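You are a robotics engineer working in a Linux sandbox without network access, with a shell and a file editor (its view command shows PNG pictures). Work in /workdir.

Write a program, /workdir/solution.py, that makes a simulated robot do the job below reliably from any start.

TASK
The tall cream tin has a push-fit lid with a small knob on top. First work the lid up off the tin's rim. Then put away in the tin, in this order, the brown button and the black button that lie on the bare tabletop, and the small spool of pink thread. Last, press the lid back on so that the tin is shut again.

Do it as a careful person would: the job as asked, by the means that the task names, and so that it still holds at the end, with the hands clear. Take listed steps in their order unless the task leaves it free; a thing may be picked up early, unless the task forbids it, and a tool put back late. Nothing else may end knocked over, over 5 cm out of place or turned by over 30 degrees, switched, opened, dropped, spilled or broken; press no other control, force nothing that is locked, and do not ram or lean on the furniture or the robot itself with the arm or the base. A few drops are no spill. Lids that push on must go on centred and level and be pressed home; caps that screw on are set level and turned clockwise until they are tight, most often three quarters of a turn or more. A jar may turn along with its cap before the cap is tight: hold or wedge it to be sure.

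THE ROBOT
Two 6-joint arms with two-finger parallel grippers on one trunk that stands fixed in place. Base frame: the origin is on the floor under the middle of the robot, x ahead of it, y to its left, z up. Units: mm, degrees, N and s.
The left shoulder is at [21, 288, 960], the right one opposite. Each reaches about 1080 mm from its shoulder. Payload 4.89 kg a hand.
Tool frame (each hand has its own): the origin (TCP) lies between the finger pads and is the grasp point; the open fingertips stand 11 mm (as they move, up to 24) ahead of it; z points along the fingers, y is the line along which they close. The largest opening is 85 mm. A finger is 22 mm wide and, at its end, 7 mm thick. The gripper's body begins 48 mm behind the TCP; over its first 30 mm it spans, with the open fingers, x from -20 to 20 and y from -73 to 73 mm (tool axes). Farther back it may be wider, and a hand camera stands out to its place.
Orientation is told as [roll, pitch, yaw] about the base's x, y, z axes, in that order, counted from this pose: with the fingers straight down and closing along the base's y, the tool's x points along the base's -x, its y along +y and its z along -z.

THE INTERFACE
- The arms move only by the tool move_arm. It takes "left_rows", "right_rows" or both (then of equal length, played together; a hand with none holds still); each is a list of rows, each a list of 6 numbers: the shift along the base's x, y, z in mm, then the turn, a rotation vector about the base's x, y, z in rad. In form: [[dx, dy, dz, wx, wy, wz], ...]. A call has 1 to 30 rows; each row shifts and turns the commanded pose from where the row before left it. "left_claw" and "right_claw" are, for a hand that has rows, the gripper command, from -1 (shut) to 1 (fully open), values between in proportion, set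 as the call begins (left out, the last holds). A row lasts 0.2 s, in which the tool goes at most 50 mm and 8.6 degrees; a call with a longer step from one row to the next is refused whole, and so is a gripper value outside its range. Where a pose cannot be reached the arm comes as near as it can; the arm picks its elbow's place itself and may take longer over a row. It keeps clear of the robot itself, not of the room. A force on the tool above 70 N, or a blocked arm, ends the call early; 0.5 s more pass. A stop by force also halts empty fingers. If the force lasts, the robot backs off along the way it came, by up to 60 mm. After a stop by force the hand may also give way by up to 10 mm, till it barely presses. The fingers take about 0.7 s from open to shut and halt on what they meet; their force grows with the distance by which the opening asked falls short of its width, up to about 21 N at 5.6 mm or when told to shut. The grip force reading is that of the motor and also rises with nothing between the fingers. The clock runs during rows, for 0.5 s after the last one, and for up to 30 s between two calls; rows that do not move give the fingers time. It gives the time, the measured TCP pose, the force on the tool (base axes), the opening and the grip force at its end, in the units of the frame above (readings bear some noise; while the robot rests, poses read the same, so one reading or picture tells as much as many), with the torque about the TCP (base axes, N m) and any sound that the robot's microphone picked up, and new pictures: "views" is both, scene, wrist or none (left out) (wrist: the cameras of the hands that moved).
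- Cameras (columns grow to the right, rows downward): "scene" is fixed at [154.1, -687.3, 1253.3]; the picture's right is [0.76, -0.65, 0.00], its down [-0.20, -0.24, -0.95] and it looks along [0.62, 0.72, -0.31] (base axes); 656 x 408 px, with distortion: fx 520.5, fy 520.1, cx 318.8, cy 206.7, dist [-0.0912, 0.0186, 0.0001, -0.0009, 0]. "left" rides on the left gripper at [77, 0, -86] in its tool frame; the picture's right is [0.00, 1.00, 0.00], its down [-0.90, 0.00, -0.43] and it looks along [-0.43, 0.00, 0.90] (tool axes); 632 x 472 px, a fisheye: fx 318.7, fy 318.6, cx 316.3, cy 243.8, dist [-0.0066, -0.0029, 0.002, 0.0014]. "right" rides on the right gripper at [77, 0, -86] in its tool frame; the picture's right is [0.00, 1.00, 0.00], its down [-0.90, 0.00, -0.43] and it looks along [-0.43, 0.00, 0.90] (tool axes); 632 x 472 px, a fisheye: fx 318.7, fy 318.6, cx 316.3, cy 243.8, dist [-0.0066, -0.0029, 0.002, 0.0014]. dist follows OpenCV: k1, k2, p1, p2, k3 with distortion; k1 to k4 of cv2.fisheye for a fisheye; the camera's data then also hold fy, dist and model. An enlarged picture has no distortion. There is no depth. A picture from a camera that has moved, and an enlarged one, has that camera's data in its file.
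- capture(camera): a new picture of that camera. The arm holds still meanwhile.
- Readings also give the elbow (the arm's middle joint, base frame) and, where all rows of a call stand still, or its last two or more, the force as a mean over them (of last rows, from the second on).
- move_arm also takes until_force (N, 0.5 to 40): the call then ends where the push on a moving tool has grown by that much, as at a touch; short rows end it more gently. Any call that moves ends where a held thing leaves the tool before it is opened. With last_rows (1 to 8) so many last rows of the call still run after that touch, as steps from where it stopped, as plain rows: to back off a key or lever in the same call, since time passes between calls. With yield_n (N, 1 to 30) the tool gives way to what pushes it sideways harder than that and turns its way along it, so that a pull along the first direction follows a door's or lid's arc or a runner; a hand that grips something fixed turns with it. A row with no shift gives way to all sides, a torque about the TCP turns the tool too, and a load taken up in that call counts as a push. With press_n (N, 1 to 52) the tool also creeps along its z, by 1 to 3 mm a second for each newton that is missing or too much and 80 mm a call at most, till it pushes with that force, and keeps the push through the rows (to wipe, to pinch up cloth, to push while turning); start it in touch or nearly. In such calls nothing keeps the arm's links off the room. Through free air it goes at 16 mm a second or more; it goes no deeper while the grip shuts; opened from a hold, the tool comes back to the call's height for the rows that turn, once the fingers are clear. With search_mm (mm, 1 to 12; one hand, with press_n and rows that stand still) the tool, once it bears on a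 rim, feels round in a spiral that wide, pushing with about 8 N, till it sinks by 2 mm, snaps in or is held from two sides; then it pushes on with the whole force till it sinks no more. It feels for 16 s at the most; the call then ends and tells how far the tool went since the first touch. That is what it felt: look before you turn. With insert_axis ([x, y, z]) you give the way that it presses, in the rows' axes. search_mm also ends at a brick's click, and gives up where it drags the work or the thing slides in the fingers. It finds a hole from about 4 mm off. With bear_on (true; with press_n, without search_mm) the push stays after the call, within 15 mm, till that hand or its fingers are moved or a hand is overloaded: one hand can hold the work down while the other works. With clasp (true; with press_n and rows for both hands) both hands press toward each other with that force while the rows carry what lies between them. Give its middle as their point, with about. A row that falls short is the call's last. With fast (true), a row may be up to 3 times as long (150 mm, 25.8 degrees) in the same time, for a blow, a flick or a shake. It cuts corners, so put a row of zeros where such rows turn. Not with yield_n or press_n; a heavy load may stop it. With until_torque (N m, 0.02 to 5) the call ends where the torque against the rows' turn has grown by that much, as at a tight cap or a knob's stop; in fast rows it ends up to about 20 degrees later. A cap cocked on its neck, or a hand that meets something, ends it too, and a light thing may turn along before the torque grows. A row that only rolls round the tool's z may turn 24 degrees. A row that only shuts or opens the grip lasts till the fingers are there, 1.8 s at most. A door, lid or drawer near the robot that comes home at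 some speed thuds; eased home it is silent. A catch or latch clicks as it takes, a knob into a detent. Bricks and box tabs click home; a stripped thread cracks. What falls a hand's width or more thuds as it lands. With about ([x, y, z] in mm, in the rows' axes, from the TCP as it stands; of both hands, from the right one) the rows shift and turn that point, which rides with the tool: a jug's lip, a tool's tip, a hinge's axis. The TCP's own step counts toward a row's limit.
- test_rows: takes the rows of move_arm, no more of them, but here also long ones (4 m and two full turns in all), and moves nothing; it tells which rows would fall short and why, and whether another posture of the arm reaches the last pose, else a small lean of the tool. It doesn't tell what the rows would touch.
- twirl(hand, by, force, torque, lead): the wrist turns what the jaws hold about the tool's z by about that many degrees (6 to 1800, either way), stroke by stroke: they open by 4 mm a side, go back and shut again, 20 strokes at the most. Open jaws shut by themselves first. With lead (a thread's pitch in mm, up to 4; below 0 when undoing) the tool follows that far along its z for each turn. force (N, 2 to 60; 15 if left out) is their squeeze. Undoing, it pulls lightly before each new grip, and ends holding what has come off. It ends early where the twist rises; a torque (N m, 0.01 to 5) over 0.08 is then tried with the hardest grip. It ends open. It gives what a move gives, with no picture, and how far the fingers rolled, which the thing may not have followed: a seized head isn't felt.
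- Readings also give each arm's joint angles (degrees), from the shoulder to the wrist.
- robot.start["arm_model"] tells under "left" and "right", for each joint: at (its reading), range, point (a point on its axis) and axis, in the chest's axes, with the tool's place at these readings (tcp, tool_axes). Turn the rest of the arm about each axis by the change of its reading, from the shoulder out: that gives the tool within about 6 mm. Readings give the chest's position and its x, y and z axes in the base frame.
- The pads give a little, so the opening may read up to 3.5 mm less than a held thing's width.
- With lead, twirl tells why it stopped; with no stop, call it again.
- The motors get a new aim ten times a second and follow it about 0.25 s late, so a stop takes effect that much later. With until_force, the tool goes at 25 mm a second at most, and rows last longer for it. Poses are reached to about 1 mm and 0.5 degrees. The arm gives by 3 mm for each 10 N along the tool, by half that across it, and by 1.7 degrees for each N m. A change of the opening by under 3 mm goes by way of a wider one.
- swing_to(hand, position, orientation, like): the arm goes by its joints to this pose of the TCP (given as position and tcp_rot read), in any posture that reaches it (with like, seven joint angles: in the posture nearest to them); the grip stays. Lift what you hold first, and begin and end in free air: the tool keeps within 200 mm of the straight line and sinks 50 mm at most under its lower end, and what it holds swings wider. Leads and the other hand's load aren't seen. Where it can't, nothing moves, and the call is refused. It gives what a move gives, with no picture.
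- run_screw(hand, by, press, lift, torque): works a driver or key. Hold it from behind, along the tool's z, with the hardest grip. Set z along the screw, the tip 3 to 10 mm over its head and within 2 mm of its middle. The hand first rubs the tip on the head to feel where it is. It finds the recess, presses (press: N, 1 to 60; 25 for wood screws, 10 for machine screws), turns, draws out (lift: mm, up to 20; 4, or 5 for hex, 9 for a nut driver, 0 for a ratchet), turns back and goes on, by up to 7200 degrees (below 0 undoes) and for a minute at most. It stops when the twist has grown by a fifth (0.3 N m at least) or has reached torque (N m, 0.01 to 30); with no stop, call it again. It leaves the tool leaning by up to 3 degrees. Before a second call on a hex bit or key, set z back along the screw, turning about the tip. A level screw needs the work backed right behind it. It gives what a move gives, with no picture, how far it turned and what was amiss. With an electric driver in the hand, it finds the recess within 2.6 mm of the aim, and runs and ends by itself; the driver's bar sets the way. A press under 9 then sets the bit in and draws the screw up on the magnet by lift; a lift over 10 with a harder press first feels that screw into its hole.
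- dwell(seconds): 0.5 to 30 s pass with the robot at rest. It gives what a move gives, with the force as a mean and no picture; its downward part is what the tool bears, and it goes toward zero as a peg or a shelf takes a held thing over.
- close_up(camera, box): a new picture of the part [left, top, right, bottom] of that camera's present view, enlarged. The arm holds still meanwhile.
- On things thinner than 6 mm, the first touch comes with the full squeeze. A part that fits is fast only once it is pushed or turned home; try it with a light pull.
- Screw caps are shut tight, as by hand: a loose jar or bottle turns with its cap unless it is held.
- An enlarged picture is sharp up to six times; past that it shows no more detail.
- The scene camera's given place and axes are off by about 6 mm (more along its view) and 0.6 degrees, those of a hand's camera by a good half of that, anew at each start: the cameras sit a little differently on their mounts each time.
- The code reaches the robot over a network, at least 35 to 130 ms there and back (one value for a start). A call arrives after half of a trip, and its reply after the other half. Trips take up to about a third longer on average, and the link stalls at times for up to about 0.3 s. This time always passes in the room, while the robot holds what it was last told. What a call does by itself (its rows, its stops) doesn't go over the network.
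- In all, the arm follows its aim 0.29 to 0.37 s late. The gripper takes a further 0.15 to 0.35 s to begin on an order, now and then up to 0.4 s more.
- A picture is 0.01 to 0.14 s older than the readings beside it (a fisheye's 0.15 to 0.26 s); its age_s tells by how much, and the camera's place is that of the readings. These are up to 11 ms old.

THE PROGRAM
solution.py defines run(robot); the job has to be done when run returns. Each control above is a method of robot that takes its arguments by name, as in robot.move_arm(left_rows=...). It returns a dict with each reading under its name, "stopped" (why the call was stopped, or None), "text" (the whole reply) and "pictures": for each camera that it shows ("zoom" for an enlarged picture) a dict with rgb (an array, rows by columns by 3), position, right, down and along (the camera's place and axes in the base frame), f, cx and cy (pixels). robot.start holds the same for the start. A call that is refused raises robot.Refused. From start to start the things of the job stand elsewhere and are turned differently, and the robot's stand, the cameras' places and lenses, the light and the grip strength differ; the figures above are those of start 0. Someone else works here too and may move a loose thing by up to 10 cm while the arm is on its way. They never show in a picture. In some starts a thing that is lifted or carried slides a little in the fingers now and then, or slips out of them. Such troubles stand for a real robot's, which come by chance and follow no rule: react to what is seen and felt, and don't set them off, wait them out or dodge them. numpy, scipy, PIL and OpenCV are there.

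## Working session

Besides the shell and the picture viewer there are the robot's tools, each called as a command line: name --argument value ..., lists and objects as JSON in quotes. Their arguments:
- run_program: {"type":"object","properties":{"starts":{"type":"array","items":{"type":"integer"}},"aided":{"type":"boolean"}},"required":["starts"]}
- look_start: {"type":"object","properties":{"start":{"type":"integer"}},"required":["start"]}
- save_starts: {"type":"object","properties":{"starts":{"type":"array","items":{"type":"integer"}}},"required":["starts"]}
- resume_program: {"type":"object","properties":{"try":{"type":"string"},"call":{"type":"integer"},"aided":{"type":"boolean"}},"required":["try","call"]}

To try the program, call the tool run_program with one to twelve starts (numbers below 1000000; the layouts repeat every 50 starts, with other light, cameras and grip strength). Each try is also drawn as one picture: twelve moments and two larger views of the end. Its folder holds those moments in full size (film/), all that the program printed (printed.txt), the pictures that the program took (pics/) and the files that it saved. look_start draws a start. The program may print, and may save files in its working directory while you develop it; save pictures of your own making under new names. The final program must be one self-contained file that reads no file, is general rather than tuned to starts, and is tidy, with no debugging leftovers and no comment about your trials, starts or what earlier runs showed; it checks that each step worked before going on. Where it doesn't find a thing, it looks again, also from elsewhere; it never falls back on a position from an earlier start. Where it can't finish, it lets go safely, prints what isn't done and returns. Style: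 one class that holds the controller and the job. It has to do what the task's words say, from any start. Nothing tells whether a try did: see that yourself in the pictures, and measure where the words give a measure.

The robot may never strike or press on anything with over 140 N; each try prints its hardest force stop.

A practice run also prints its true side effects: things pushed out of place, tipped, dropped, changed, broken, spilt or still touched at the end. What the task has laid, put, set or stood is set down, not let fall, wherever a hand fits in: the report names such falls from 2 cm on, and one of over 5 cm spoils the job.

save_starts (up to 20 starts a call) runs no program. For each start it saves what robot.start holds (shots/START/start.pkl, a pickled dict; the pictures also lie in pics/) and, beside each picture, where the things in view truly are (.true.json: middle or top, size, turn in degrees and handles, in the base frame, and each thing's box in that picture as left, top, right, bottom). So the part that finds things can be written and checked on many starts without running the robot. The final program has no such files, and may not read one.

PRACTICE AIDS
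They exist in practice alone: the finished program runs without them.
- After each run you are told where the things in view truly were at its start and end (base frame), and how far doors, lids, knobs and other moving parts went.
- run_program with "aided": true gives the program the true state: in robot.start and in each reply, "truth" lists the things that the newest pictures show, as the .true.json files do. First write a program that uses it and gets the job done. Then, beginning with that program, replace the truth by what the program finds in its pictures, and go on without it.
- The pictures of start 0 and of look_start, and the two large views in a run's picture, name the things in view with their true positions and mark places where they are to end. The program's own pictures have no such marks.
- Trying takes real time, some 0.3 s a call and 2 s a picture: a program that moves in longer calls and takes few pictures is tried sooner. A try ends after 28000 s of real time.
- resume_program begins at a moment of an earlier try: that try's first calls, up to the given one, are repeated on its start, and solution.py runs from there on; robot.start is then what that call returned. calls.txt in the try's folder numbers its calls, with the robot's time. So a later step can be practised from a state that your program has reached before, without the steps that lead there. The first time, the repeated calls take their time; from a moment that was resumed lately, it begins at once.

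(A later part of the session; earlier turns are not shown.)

View /workdir/view/a.jpg

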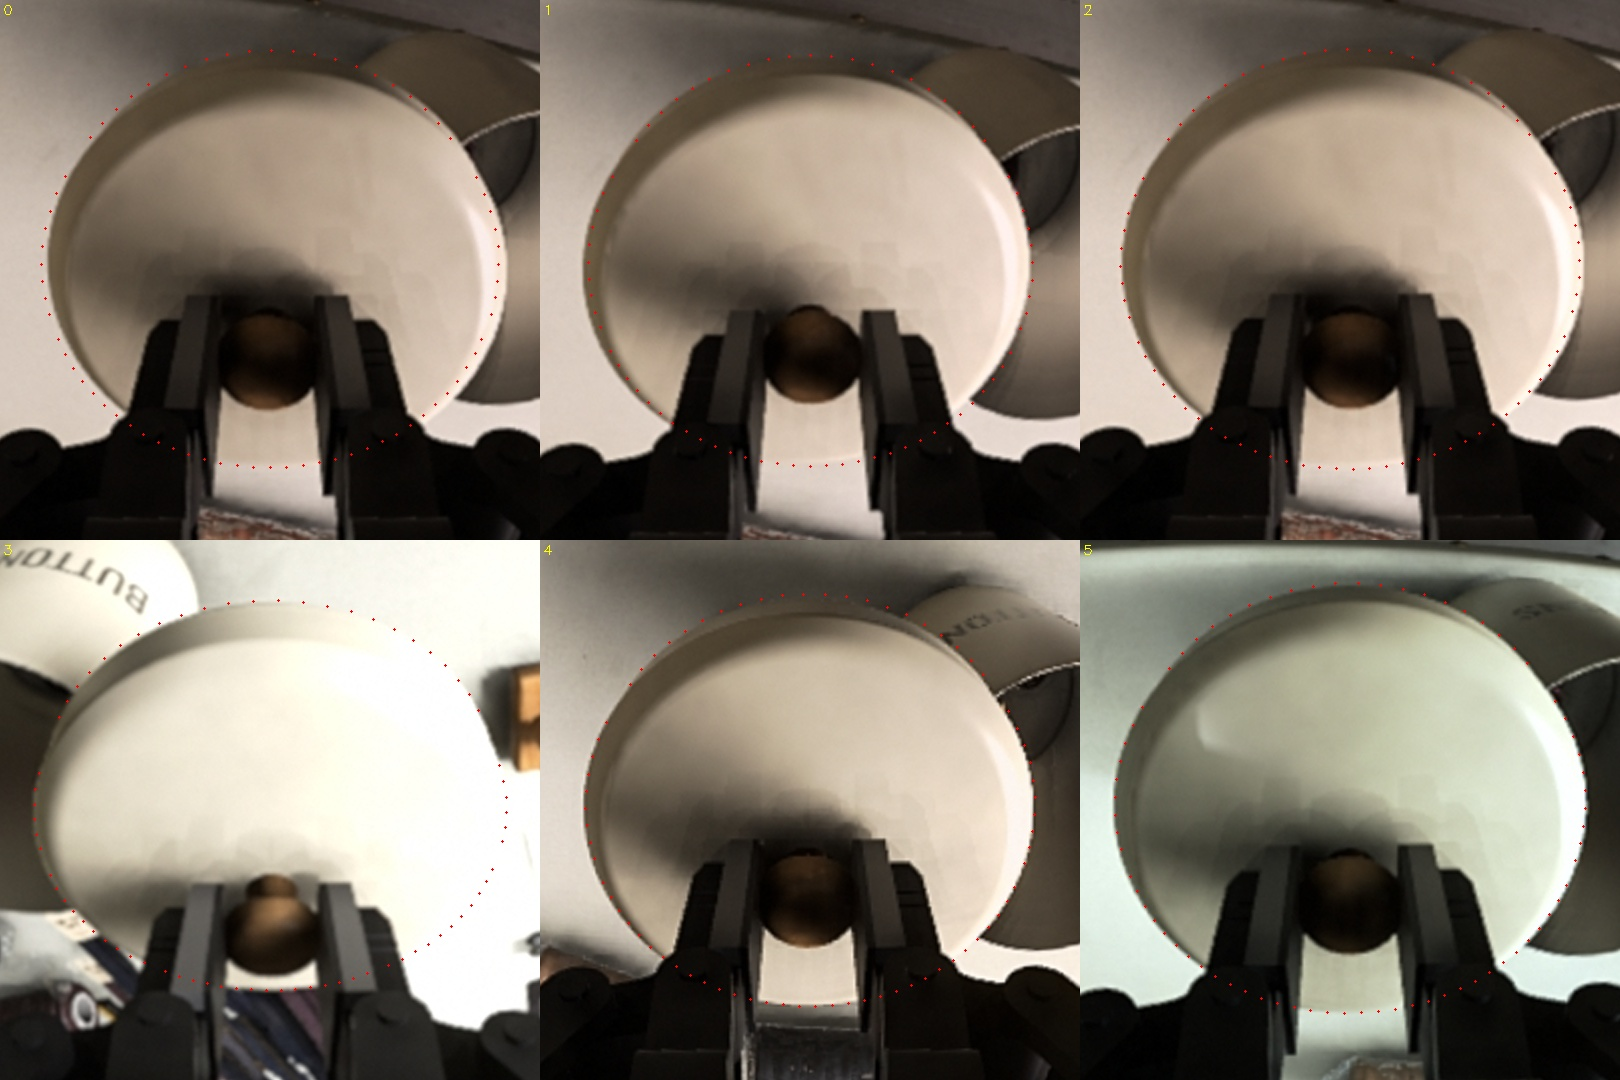

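```bash
cd /workdir; ls; ls runs; wc -l dev/sol.py
```

```text
__pycache__
dev
mk.sh
mont.py
pics
runs
shots
solution.py
start0
tools_list.py
view
003_start0
004_start0
005_start2
006_start2
007_start2
008_start2
009_start2
010_start1
010_start3
010_start4
010_start6
010_start7
010_start8
011_start1
011_start8
012_start3
013_start0
013_start3
013_start7
013_start8
960 dev/sol.py
```

```bash
cd /workdir; sed -n 1,420p dev/sol.py
```

```text
"""Open the tin, put two buttons and a spool into it, and press its lid back on.

Everything is found with the hand cameras. Lengths are in mm, angles in degrees, all in the base frame.
A hand's pose is (x, y, z, yaw, lean x, lean y); a thing's pose is (x, y, z, lean x, lean y).
"""
from types import SimpleNamespace

import cv2
import numpy as np
from scipy import ndimage
from scipy.optimize import least_squares, minimize
from scipy.spatial.transform import Rotation

# The robot.
SIDE = {"left": 1, "right": -1}
ARM_BASE = {"left": np.array([60.0, 420.0, 960.0]), "right": np.array([60.0, -420.0, 960.0])}
LONGEST_STRETCH = 803.0
DOWN = np.diag([-1.0, 1.0, -1.0])
CAMERA_PLACE = np.array([76.5, 0.0, -86.5])
CAMERA_AXES = Rotation.from_euler("xyz", [-25.5, 0, 90], degrees=True).as_matrix()

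# The table and the things. A shape is a list of rings (radius, height).
TABLE = 760.0
WORK_MIDDLE, WORK_HALF = (860, -30), (270, 610)
RIM = TABLE + 135
LID_HOME = RIM - 14
TRANSIT = RIM + 80
TIN = [(53, 0), (53, 135)]
MOUTH = [(52.2, 135)]
LID = [(56, 0.5), (55.4, 15), (53, 19.5), (48, 23), (11, 27)]
KNOB = [(9, 35.5), (10.7, 38), (10.6, 41), (9, 43.3)]
KNOB_MIDDLE, KNOB_TOP = 39.0, 44.0
BUTTON = [(10.2, 0.4), (10.8, 2), (10.2, 3.6)]
SPOOL = [(14, -21.5), (14, 21.5)]
SPOOL_PARTS = [[(14, -21.5), (14, -17)], [(13, -17), (13, 17)], [(14, 17), (14, 21.5)]]
SHAPES = {"tin": [TIN], "lid": [LID, KNOB], "spool": [SPOOL], "brown button": [BUTTON], "black button": [BUTTON]}
ORDER = ("brown button", "black button", "spool")


# ---------------------------------------------------------------- geometry

def ways(count):
    """Level unit vectors, evenly spread."""
    return direction(np.arange(count) * 360 / count)


def direction(angle):
    return np.stack([np.cos(np.radians(angle)), np.sin(np.radians(angle))], -1)


def distance(a, b):
    """The level distance between places or poses."""
    return np.linalg.norm(np.asarray(a)[..., :2] - np.asarray(b)[..., :2], axis=-1)


def raised(pose, by):
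    return pose + by * np.eye(np.shape(pose)[-1])[2]


def leaning(lean):
    """The rotation that swings a downward axis toward (lean x, lean y)."""
    return Rotation.from_rotvec(np.asarray(lean) @ [[0, -1.0, 0], [1, 0, 0]], degrees=True)


def tool_axes(pose):
    spin = Rotation.from_rotvec(pose[..., 3:4] * [0, 0, 1], degrees=True)
    return (leaning(pose[..., 4:]) * spin).as_matrix() @ DOWN


def hand_pose(point, yaw, tilt, offset=(0, 0, 0)):
    """The poses, tilted about the closing line, that bring an offset in the tool frame to a point."""
    yaw, tilt, _ = np.broadcast_arrays(yaw, tilt, np.asarray(point)[..., 0])
    pose = np.concatenate([np.zeros(yaw.shape + (3,)), yaw[..., None], tilt[..., None] * direction(yaw)], -1)
    pose[..., :3] = point - (tool_axes(pose) @ np.asarray(offset, float)[..., None])[..., 0]
    return pose


def heading(hand, point):
    """The bearing of a point from an arm's base."""
    way = np.asarray(point)[..., :2] - ARM_BASE[hand][:2]
    return np.degrees(np.arctan2(way[..., 1], way[..., 0]))


def in_reach(hand, pose):
    """Whether the upper arm and the forearm span the way to the wrist in these poses."""
    along = tool_axes(pose)[..., 2]
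    wrist = pose[..., :3] - 242 * along
    swing = heading(hand, wrist) + SIDE[hand] * np.degrees(np.arcsin(134 / distance(wrist, ARM_BASE[hand])))
    across = direction(swing + 90) @ np.eye(2, 3)
    link = np.cross(along, across)
    link *= 100 / np.linalg.norm(link, axis=-1, keepdims=True)
    return np.linalg.norm(wrist - link + SIDE[hand] * 134 * across - ARM_BASE[hand], axis=-1) <= LONGEST_STRETCH


def leant_to_reach(hand, poses):
    """These poses, with the hand leaning outward as far as each one needs."""
    poses = np.array(poses, float)
    for _ in range(80):
        short = ~in_reach(hand, poses)
        if not short.any():
            break
        poses[..., 4:] += 0.5 * short[..., None] * direction(heading(hand, poses))
    return poses


def tip_reach(width):
    """How far the fingertips stand ahead of the TCP at this opening."""
    return np.sqrt(57.5 ** 2 - (0.485 * (width - 10)) ** 2) - 33.4


def pad_point(width, tilt, over):
    """The middle, in the tool frame, of a level line across the pads, so far over their lowest corner."""
    sine, cosine = np.sin(np.radians(abs(tilt))), np.cos(np.radians(tilt))
    inward = np.minimum(11, over / (2 * sine + 1e-9))
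    return np.stack([np.sign(tilt) * (11 - inward), 0 * tilt, tip_reach(width) - (over - inward * sine) / cosine], -1)


def hand_balls(width):
    """The hand as rows of (x, y, z, radius) in the tool frame; the last six are its body and camera."""
    tip, half = tip_reach(width), width / 2
    balls = [(x, half + 3.5, tip - back, 4) for x in (-7.5, 0, 7.5) for back in (4, 12, 20, 28)]
    balls += [(x, half + 9, tip - back, 5) for x in (-7, 7) for back in (17, 24, 31)]
    balls += [(x, half + 8, tip - 38, 9) for x in (-4, 4)] + [(x, 7, -58, 10) for x in (-10, 10)]
    joints = [(half + 12, tip - 44), (half + 26, tip - 51), (56 + width / 12, -64 - width / 3.6)]
    for start, end in zip(joints, joints[1:]):
        balls += [(x, y, z, 9) for x in (-5, 5) for y, z in np.linspace(start, end, 5)]
    balls += [(x, y, z, 10) for x in (-10, 10) for y, z in np.linspace((half + 4, tip - 50), (16, -62), 4)]
    balls += [(x, -y, z, radius) for x, y, z, radius in balls]
    balls += [(0, 0, z, 45) for z in (-110, -135, -160, -190)] + [(50, 0, -100, 24), (80, 0, -94, 26)]
    return np.array(balls, float)


def carried(balls, pose):
    """Where the centres of balls on a hand are, in each of some poses."""
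    return pose[..., None, :3] + balls[:, :3] @ np.swapaxes(tool_axes(pose), -1, -2)


def body_points(shape, pose, count=72):
    """Points on the rings of a shape in this pose."""
    points = np.vstack([np.c_[radius * ways(count), np.full(count, height)] for radius, height in shape])
    return leaning(pose[3:]).apply(points) + pose[:3]


def level_grid(middle, half, step, height):
    """Points on a level patch, as an array of rows by columns by 3."""
    xs, ys = (np.arange(m - h, m + h, step) for m, h in zip(middle[:2], np.broadcast_to(half, 2)))
    return np.stack(np.broadcast_arrays(xs[:, None], ys, float(height)), -1)


# ---------------------------------------------------------------- pictures

def lens_view(shot, mount, place=np.zeros(3), axes=np.eye(3)):
    """A shot as a view. mount is how far the camera sits off its given place (x, y, z, roll)."""
    picture = shot.picture
    roll = Rotation.from_euler("z", mount[3], degrees=True).as_matrix()
    return SimpleNamespace(rgb=picture["rgb"].astype(np.float32), eye=place + axes @ (CAMERA_PLACE + mount[:3]),
                           axes=axes @ CAMERA_AXES @ roll, focal=np.array([picture["f"], picture["fy"]]),
                           centre=np.array([picture["cx"], picture["cy"]]), dist=picture["dist"])


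def room_view(shot, mount):
    """A shot as a view in the base frame, with the hand and the lens's rim blanked out."""
    view = lens_view(shot, mount, shot.pose[:3], tool_axes(shot.pose))
    balls = hand_balls(shot.width)[:-6]
    centres = carried(balls, shot.pose)
    sizes = 1.1 * (balls[:, 3] + 1) * view.focal[0] / np.linalg.norm(centres - view.eye, axis=1) + 1
    for pixel, size in zip(project(view, centres), sizes):
        cv2.circle(view.rgb, (int(pixel[0]), int(pixel[1])), int(size), [np.nan] * 3, -1)
    rows, columns = np.indices(view.rgb.shape[:2])
    right, down = (columns - view.centre[0]) / view.focal[0], (rows - view.centre[1]) / view.focal[1]
    view.rgb[(np.hypot(right, down) > 1.05) | (down > 0.52)] = np.nan
    return view


def project(view, points):
    """The pixels at which a fisheye view shows these points."""
    local = (points - view.eye) @ view.axes
    aside = np.hypot(local[..., 0], local[..., 1]) + 1e-9
    angle = np.arctan2(aside, local[..., 2])
    bent = angle * np.polyval([*view.dist[::-1], 1], np.minimum(angle, 1.6) ** 2)
    return local[..., :2] * (bent / aside)[..., None] * view.focal + view.centre


def sample(view, points):
    """The colours that a view shows at an array of points; NaN where they are hidden."""
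    pixels = project(view, points).astype(np.float32)
    return cv2.remap(view.rgb, pixels, None, cv2.INTER_LINEAR, borderValue=[np.nan] * 3)


def fill_hull(image, pixels, value):
    cv2.fillConvexPoly(image, cv2.convexHull(np.round(pixels * 16).astype(np.int32)), value, shift=4)


def without(view, things):
    """A copy of a view in which these things (poses by name) are blanked out."""
    rgb = view.rgb.copy()
    for name, pose in things.items():
        for shape in SHAPES[name]:
            grown = [(radius + 2, height) for radius, height in shape]
            fill_hull(rgb, project(view, body_points(grown, pose)), [np.nan] * 3)
    return SimpleNamespace(**{**vars(view), "rgb": rgb})


def facing(views, point):
    """Those views that show a point from well above it, nearest first."""
    views = [view for view in views if distance(view.eye, point) < 1.5 * (view.eye[2] - point[2])
             and np.isfinite(sample(view, level_grid(point, 12, 4, point[2]))).mean() > 0.5]
    return sorted(views, key=lambda view: np.linalg.norm(view.eye - point[:3]))


def darkness(rgb):
    return -np.log(rgb.mean(-1) + 10)


def warmth(rgb):
    return np.log((rgb[..., 0] + 6) / (rgb[..., 2] + 6))


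def pinkness(rgb):
    red, green, blue = np.moveaxis(np.log(rgb + 6), -1, 0)
    return np.minimum(red - green, 2 * (blue - green) + 0.4)


def mean_of(maps):
    """The mean of several views' maps, over those views that show each place."""
    return np.nansum(maps, 0) / np.maximum(np.isfinite(maps).sum(0), 1)


def find_discs(views, grid, quality, inner, outer, least):
    """Places on a grid where a quality of the colour is higher on an inner ring than on an outer, best first."""
    step = grid[0, 1, 1] - grid[0, 0, 1]
    maps = []
    for view in views:
        layer = quality(sample(view, grid))
        rings = [[cv2.warpAffine(layer, np.c_[np.eye(2), radius * way / step], layer.shape[::-1], borderValue=np.nan)
                  for way in ways(16)] for radius in (inner, outer)]
        drops = np.sort(np.subtract(*rings), 0)
        seen = np.isfinite(drops).sum(0)
        weakest = np.take_along_axis(drops, 3 * seen[None] // 8, 0)[0]
        maps.append(np.where(seen > 8, np.maximum(weakest, 0), np.nan))
    support = np.minimum(np.isfinite(maps).sum(0) + 1, 4) / min(len(views) + 1, 4)
    score = ndimage.gaussian_filter(mean_of(maps) * support, 1)
    peak = (score == ndimage.maximum_filter(score, 11)) & (score > least)
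    find_discs.s = np.sort(score[peak])[::-1]
    return grid[peak][np.argsort(-score[peak])][:8]


def fit_outline(view, shape, pose, slack=(50, 50, 0.01, 0.01, 0.01), reach=6):
    """Fit a round body to the edges in a view; slack tells how free each figure of its pose is.

    Returns the pose, and the share of the outline in view that lies on an edge.
    """
    outward, start = ways(72), np.array(pose, float)
    height = start[2] + shape[0][1]
    pixel = np.linalg.norm(view.eye - [*start[:2], height]) / view.focal[0]
    along = np.arange(-reach - 4 * pixel, reach + 4 * pixel, pixel / 3)

    def outline(pose):
        rays = body_points(shape, pose) - view.eye
        flat = view.eye[:2] + rays[:, :2] * (height - view.eye[2]) / rays[:, 2:]
        return flat[np.argmax(flat @ outward.T, 0)]

    def edges(points):
        line = points[:, None] + along[:, None] * outward[:, None]
        rgb = np.log(sample(view, np.dstack([line, np.full(line.shape[:2], height)])) + 40)
        slope = np.linalg.norm(ndimage.gaussian_filter1d(rgb, 1.5, 1, order=1, truncate=2.5), axis=-1)
        return np.nan_to_num(slope), np.isfinite(slope[:, abs(along) < 2 * pixel]).all(1)

    def misses(figures):
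        pose, blur = figures[:5], figures[5]
        return np.r_[((outline(pose) * outward).sum(1) - found)[sharp] / pixel + blur, (pose - start) / slack, blur]

    pose, rows = start.copy(), np.arange(len(outward))
    shifts = level_grid([0, 0], reach, pixel / 1.5, 0)[..., :2].reshape(-1, 2)
    shifts = shifts[np.linalg.norm(shifts, axis=1) < reach]
    votes = np.sqrt(edges(outline(pose))[0])[rows, np.searchsorted(along, shifts @ outward.T)].sum(1)
    pose[:2] += shifts[np.argmax(votes)]
    for window in (4 * pixel, 2.5 * pixel):
        points = outline(pose)
        slope, seen = edges(points)
        best = np.argmax(slope * (abs(along) < window), 1).clip(1, len(along) - 2)
        before, top, after = (slope[rows, best + i] for i in (-1, 0, 1))
        sharp = seen & (top > 0.005) & (top >= before) & (top > after)
        offset = along[best] + pixel / 6 * (before - after) / np.minimum(before + after - 2 * top, -1e-9)
        found = (points * outward).sum(1) + offset
        fit = least_squares(misses, np.r_[pose, 0], loss="soft_l1", f_scale=0.4, x_scale=np.minimum([*slack, 1], 1))
        pose = fit.x[:5]
    return pose, (abs(fit.fun[:-6]) < 1.2).sum() / max(seen.sum(), 30)


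def fit_spool(views, middle):
    """Fit the spool, standing or lying, to the pink and wood colours round a place.

    Returns its pose and how well it matches, up to 1.
    """
    patches = []
    for view in views:
        corner = project(view, middle) - 70
        rgb = cv2.warpAffine(view.rgb, np.c_[np.eye(2), -corner], (140, 140), borderValue=[np.nan] * 3)
        table = np.nanpercentile(rgb, 70, (0, 1)) + 1
        rgb = rgb * table.mean() / table
        pink = np.clip((pinkness(rgb) - 0.2) * 10, -1, 1)
        wood = np.clip((rgb[..., 0] - rgb[..., 2] - 20) / 12, -1, 1)
        patches.append((view, corner, np.nan_to_num([0 * pink, np.minimum(wood, 0.5 - pink), pink, -(pink + 1) / 2])))

    def match(pose):
        parts = [body_points(part, pose, 16) for part in SPOOL_PARTS]
        halo = body_points([(21, -28), (21, 28)], pose, 12)
        gain, area = np.zeros(4), np.ones(4)
        for view, corner, gains in patches:
            labels = np.zeros((140, 140), np.uint8)
            fill_hull(labels, project(view, halo) - corner, 3)
            above = leaning(pose[3:]).apply([0, 0, 1]) @ (view.eye - pose[:3])
            for index in (0, 1, 2) if above > 17 else (2, 1, 0) if above < -17 else (1, 0, 2):
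                fill_hull(labels, project(view, parts[index]) - corner, 1 + index % 2)
            gain += np.bincount(labels.ravel(), np.take_along_axis(gains, labels[None], 0).ravel(), 4)
            area += np.bincount(labels.ravel(), minlength=4)
        return gain, area

    def pose_of(figures, lying):
        return np.r_[figures[:2], TABLE + (14 if lying else 21.5), 90 * lying * direction(4 * figures[2])]

    fits = []
    for lying, turn in [(False, 0), (True, 0), (True, 11), (True, 22), (True, 34)]:
        simplex = np.r_[middle[:2], turn] + np.vstack([np.zeros(3), 5 * np.eye(3)])
        fit = minimize(lambda figures: -match(pose_of(figures, lying))[0].sum(), simplex[0], method="Nelder-Mead",
                       options={"initial_simplex": simplex, "xatol": 0.4, "fatol": 10, "maxfev": 90})
        fits.append((fit.fun, pose_of(fit.x, lying)))
    pose = min(fits, key=lambda fit: fit[0])[1]
    gain, area = match(pose)
    return pose, (gain.sum() + np.minimum(gain[1:3], 0).sum()) / area[1:3].sum()


def finger_edges(width):
    """Points on those edges of the fingertips that a hand camera sees, and the way out from each."""
    tip, half = tip_reach(width) - 3.9, width / 2
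    edges = []
    for side in (-1, 1):
        edges += [(11, side * (half + y), tip, 1, 0, 1) for y in (1.3, 2.5, 3.7, 4.9)]
        edges += [(x, side * (half - 0.65), tip, 0, -side, 0) for x in (-5, -2, 1, 4)]
        edges += [(-11, side * (half + 0.3), tip - back, 0, -side, 0) for back in (8, 13, 18, 23)]
        edges += [(11, side * (half + 6.75), tip - back, 0, side, 0) for back in (2, 4, 6)]
    return np.hsplit(np.array(edges, float), 2)


def fit_mount(shots):
    """How a hand camera sits on its mount, from the dark fingertips in its shots."""
    models = [finger_edges(shot.width) for shot in shots]
    trials = np.stack(np.meshgrid(*[np.arange(-15, 15.1)] * 3), -1).reshape(-1, 1, 3)
    contrast = 0
    for shot, (points, out) in zip(shots, models):
        view = lens_view(shot, np.zeros(4))
        step = sample(view, points + 0.8 * out - trials) - sample(view, points - 0.8 * out - trials)
        contrast = contrast + np.nan_to_num(step).mean((1, 2))

    def misses(mount):
        return np.concatenate([((project(lens_view(shot, mount), points) - edge) * way).sum(1)
                               for shot, points, edge, way in found] + [mount / [20, 20, 20, 1]])

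    mount = np.r_[trials[np.argmax(contrast), 0], 0]
    for reach in (1.8, 1.0):
        along, found = np.linspace(-reach, reach, 31), []
        for shot, (points, out) in zip(shots, models):
            view = lens_view(shot, mount)
            grey = sample(view, points[:, None] + along[:, None] * out[:, None]).mean(-1)
            weight = np.maximum(np.gradient(grey, axis=1), 0) ** 2 + 1e-9
            edge = project(view, points + (weight @ along / weight.sum(1))[:, None] * out)
            way = project(view, points + 0.1 * out) - project(view, points)
            clear = grey[:, -1] - grey[:, 0] > 50
            found.append((shot, points[clear], edge[clear], (way / np.linalg.norm(way, axis=1)[:, None])[clear]))
        mount = least_squares(misses, mount, loss="cauchy", f_scale=0.5).x
    return mount


def map_table(views):
    """How far each place of the work area is from the table's edge and from what else is on it."""
    grid, maps = level_grid(WORK_MIDDLE, WORK_HALF, 3, TABLE), []
    for view in views:
        rgb = ndimage.gaussian_filter(sample(view, grid), (0.7, 0.7, 0), truncate=2)
        dark, warm = darkness(rgb), warmth(rgb)
        tint = np.median(np.append(warm[dark < -np.log(140)], 0))
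        rough = np.hypot(*np.gradient(dark)) + np.hypot(*np.gradient(warm))
        unlike = (rough > 0.15) | (abs(warm - tint) > 0.28) | (dark > -np.log(50))
        maps.append(np.where(np.isnan(rough), np.nan, unlike))
    seen, unlike = np.isfinite(maps).any(0), mean_of(maps) > 0.5
    labels = ndimage.label(ndimage.binary_opening(seen & ~unlike, iterations=3))[0]
    table = np.zeros(labels.shape, np.uint8)
    fill_hull(table, np.argwhere(labels == 1 + np.argmax(np.bincount(labels.ravel())[1:]))[:, ::-1], 1)
    clutter = ndimage.binary_opening(unlike & ndimage.binary_erosion(table, iterations=2))
    return SimpleNamespace(grid=grid, edge=3 * ndimage.distance_transform_edt(np.pad(table, 1))[1:-1, 1:-1],
                           clutter=3 * ndimage.distance_transform_edt(~clutter))


def look_up(table, layer, points):
    """A layer of the table's map at these points."""
    cells = np.round((np.asarray(points)[..., :2] - table.grid[0, 0, :2]) / 3).astype(int)
    cells = cells.clip(0, np.subtract(layer.shape, 1))
    return layer[cells[..., 0], cells[..., 1]]


# ---------------------------------------------------------------- the job

class TinJob:
    """Drives both arms through the job."""

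    def __init__(self, robot):
        self.robot = robot
        self.reading = robot.start
        self.mounts = {}
        self.table = None
        self.at = {}
        self.load = None
        self.to_do = ["take the lid off", *(f"put the {name} into the tin" for name in ORDER), "press the lid on"]

    def run(self):
        try:
            self.survey()
            self.open_tin()
            self.to_do.pop(0)
            for name in ORDER:
```

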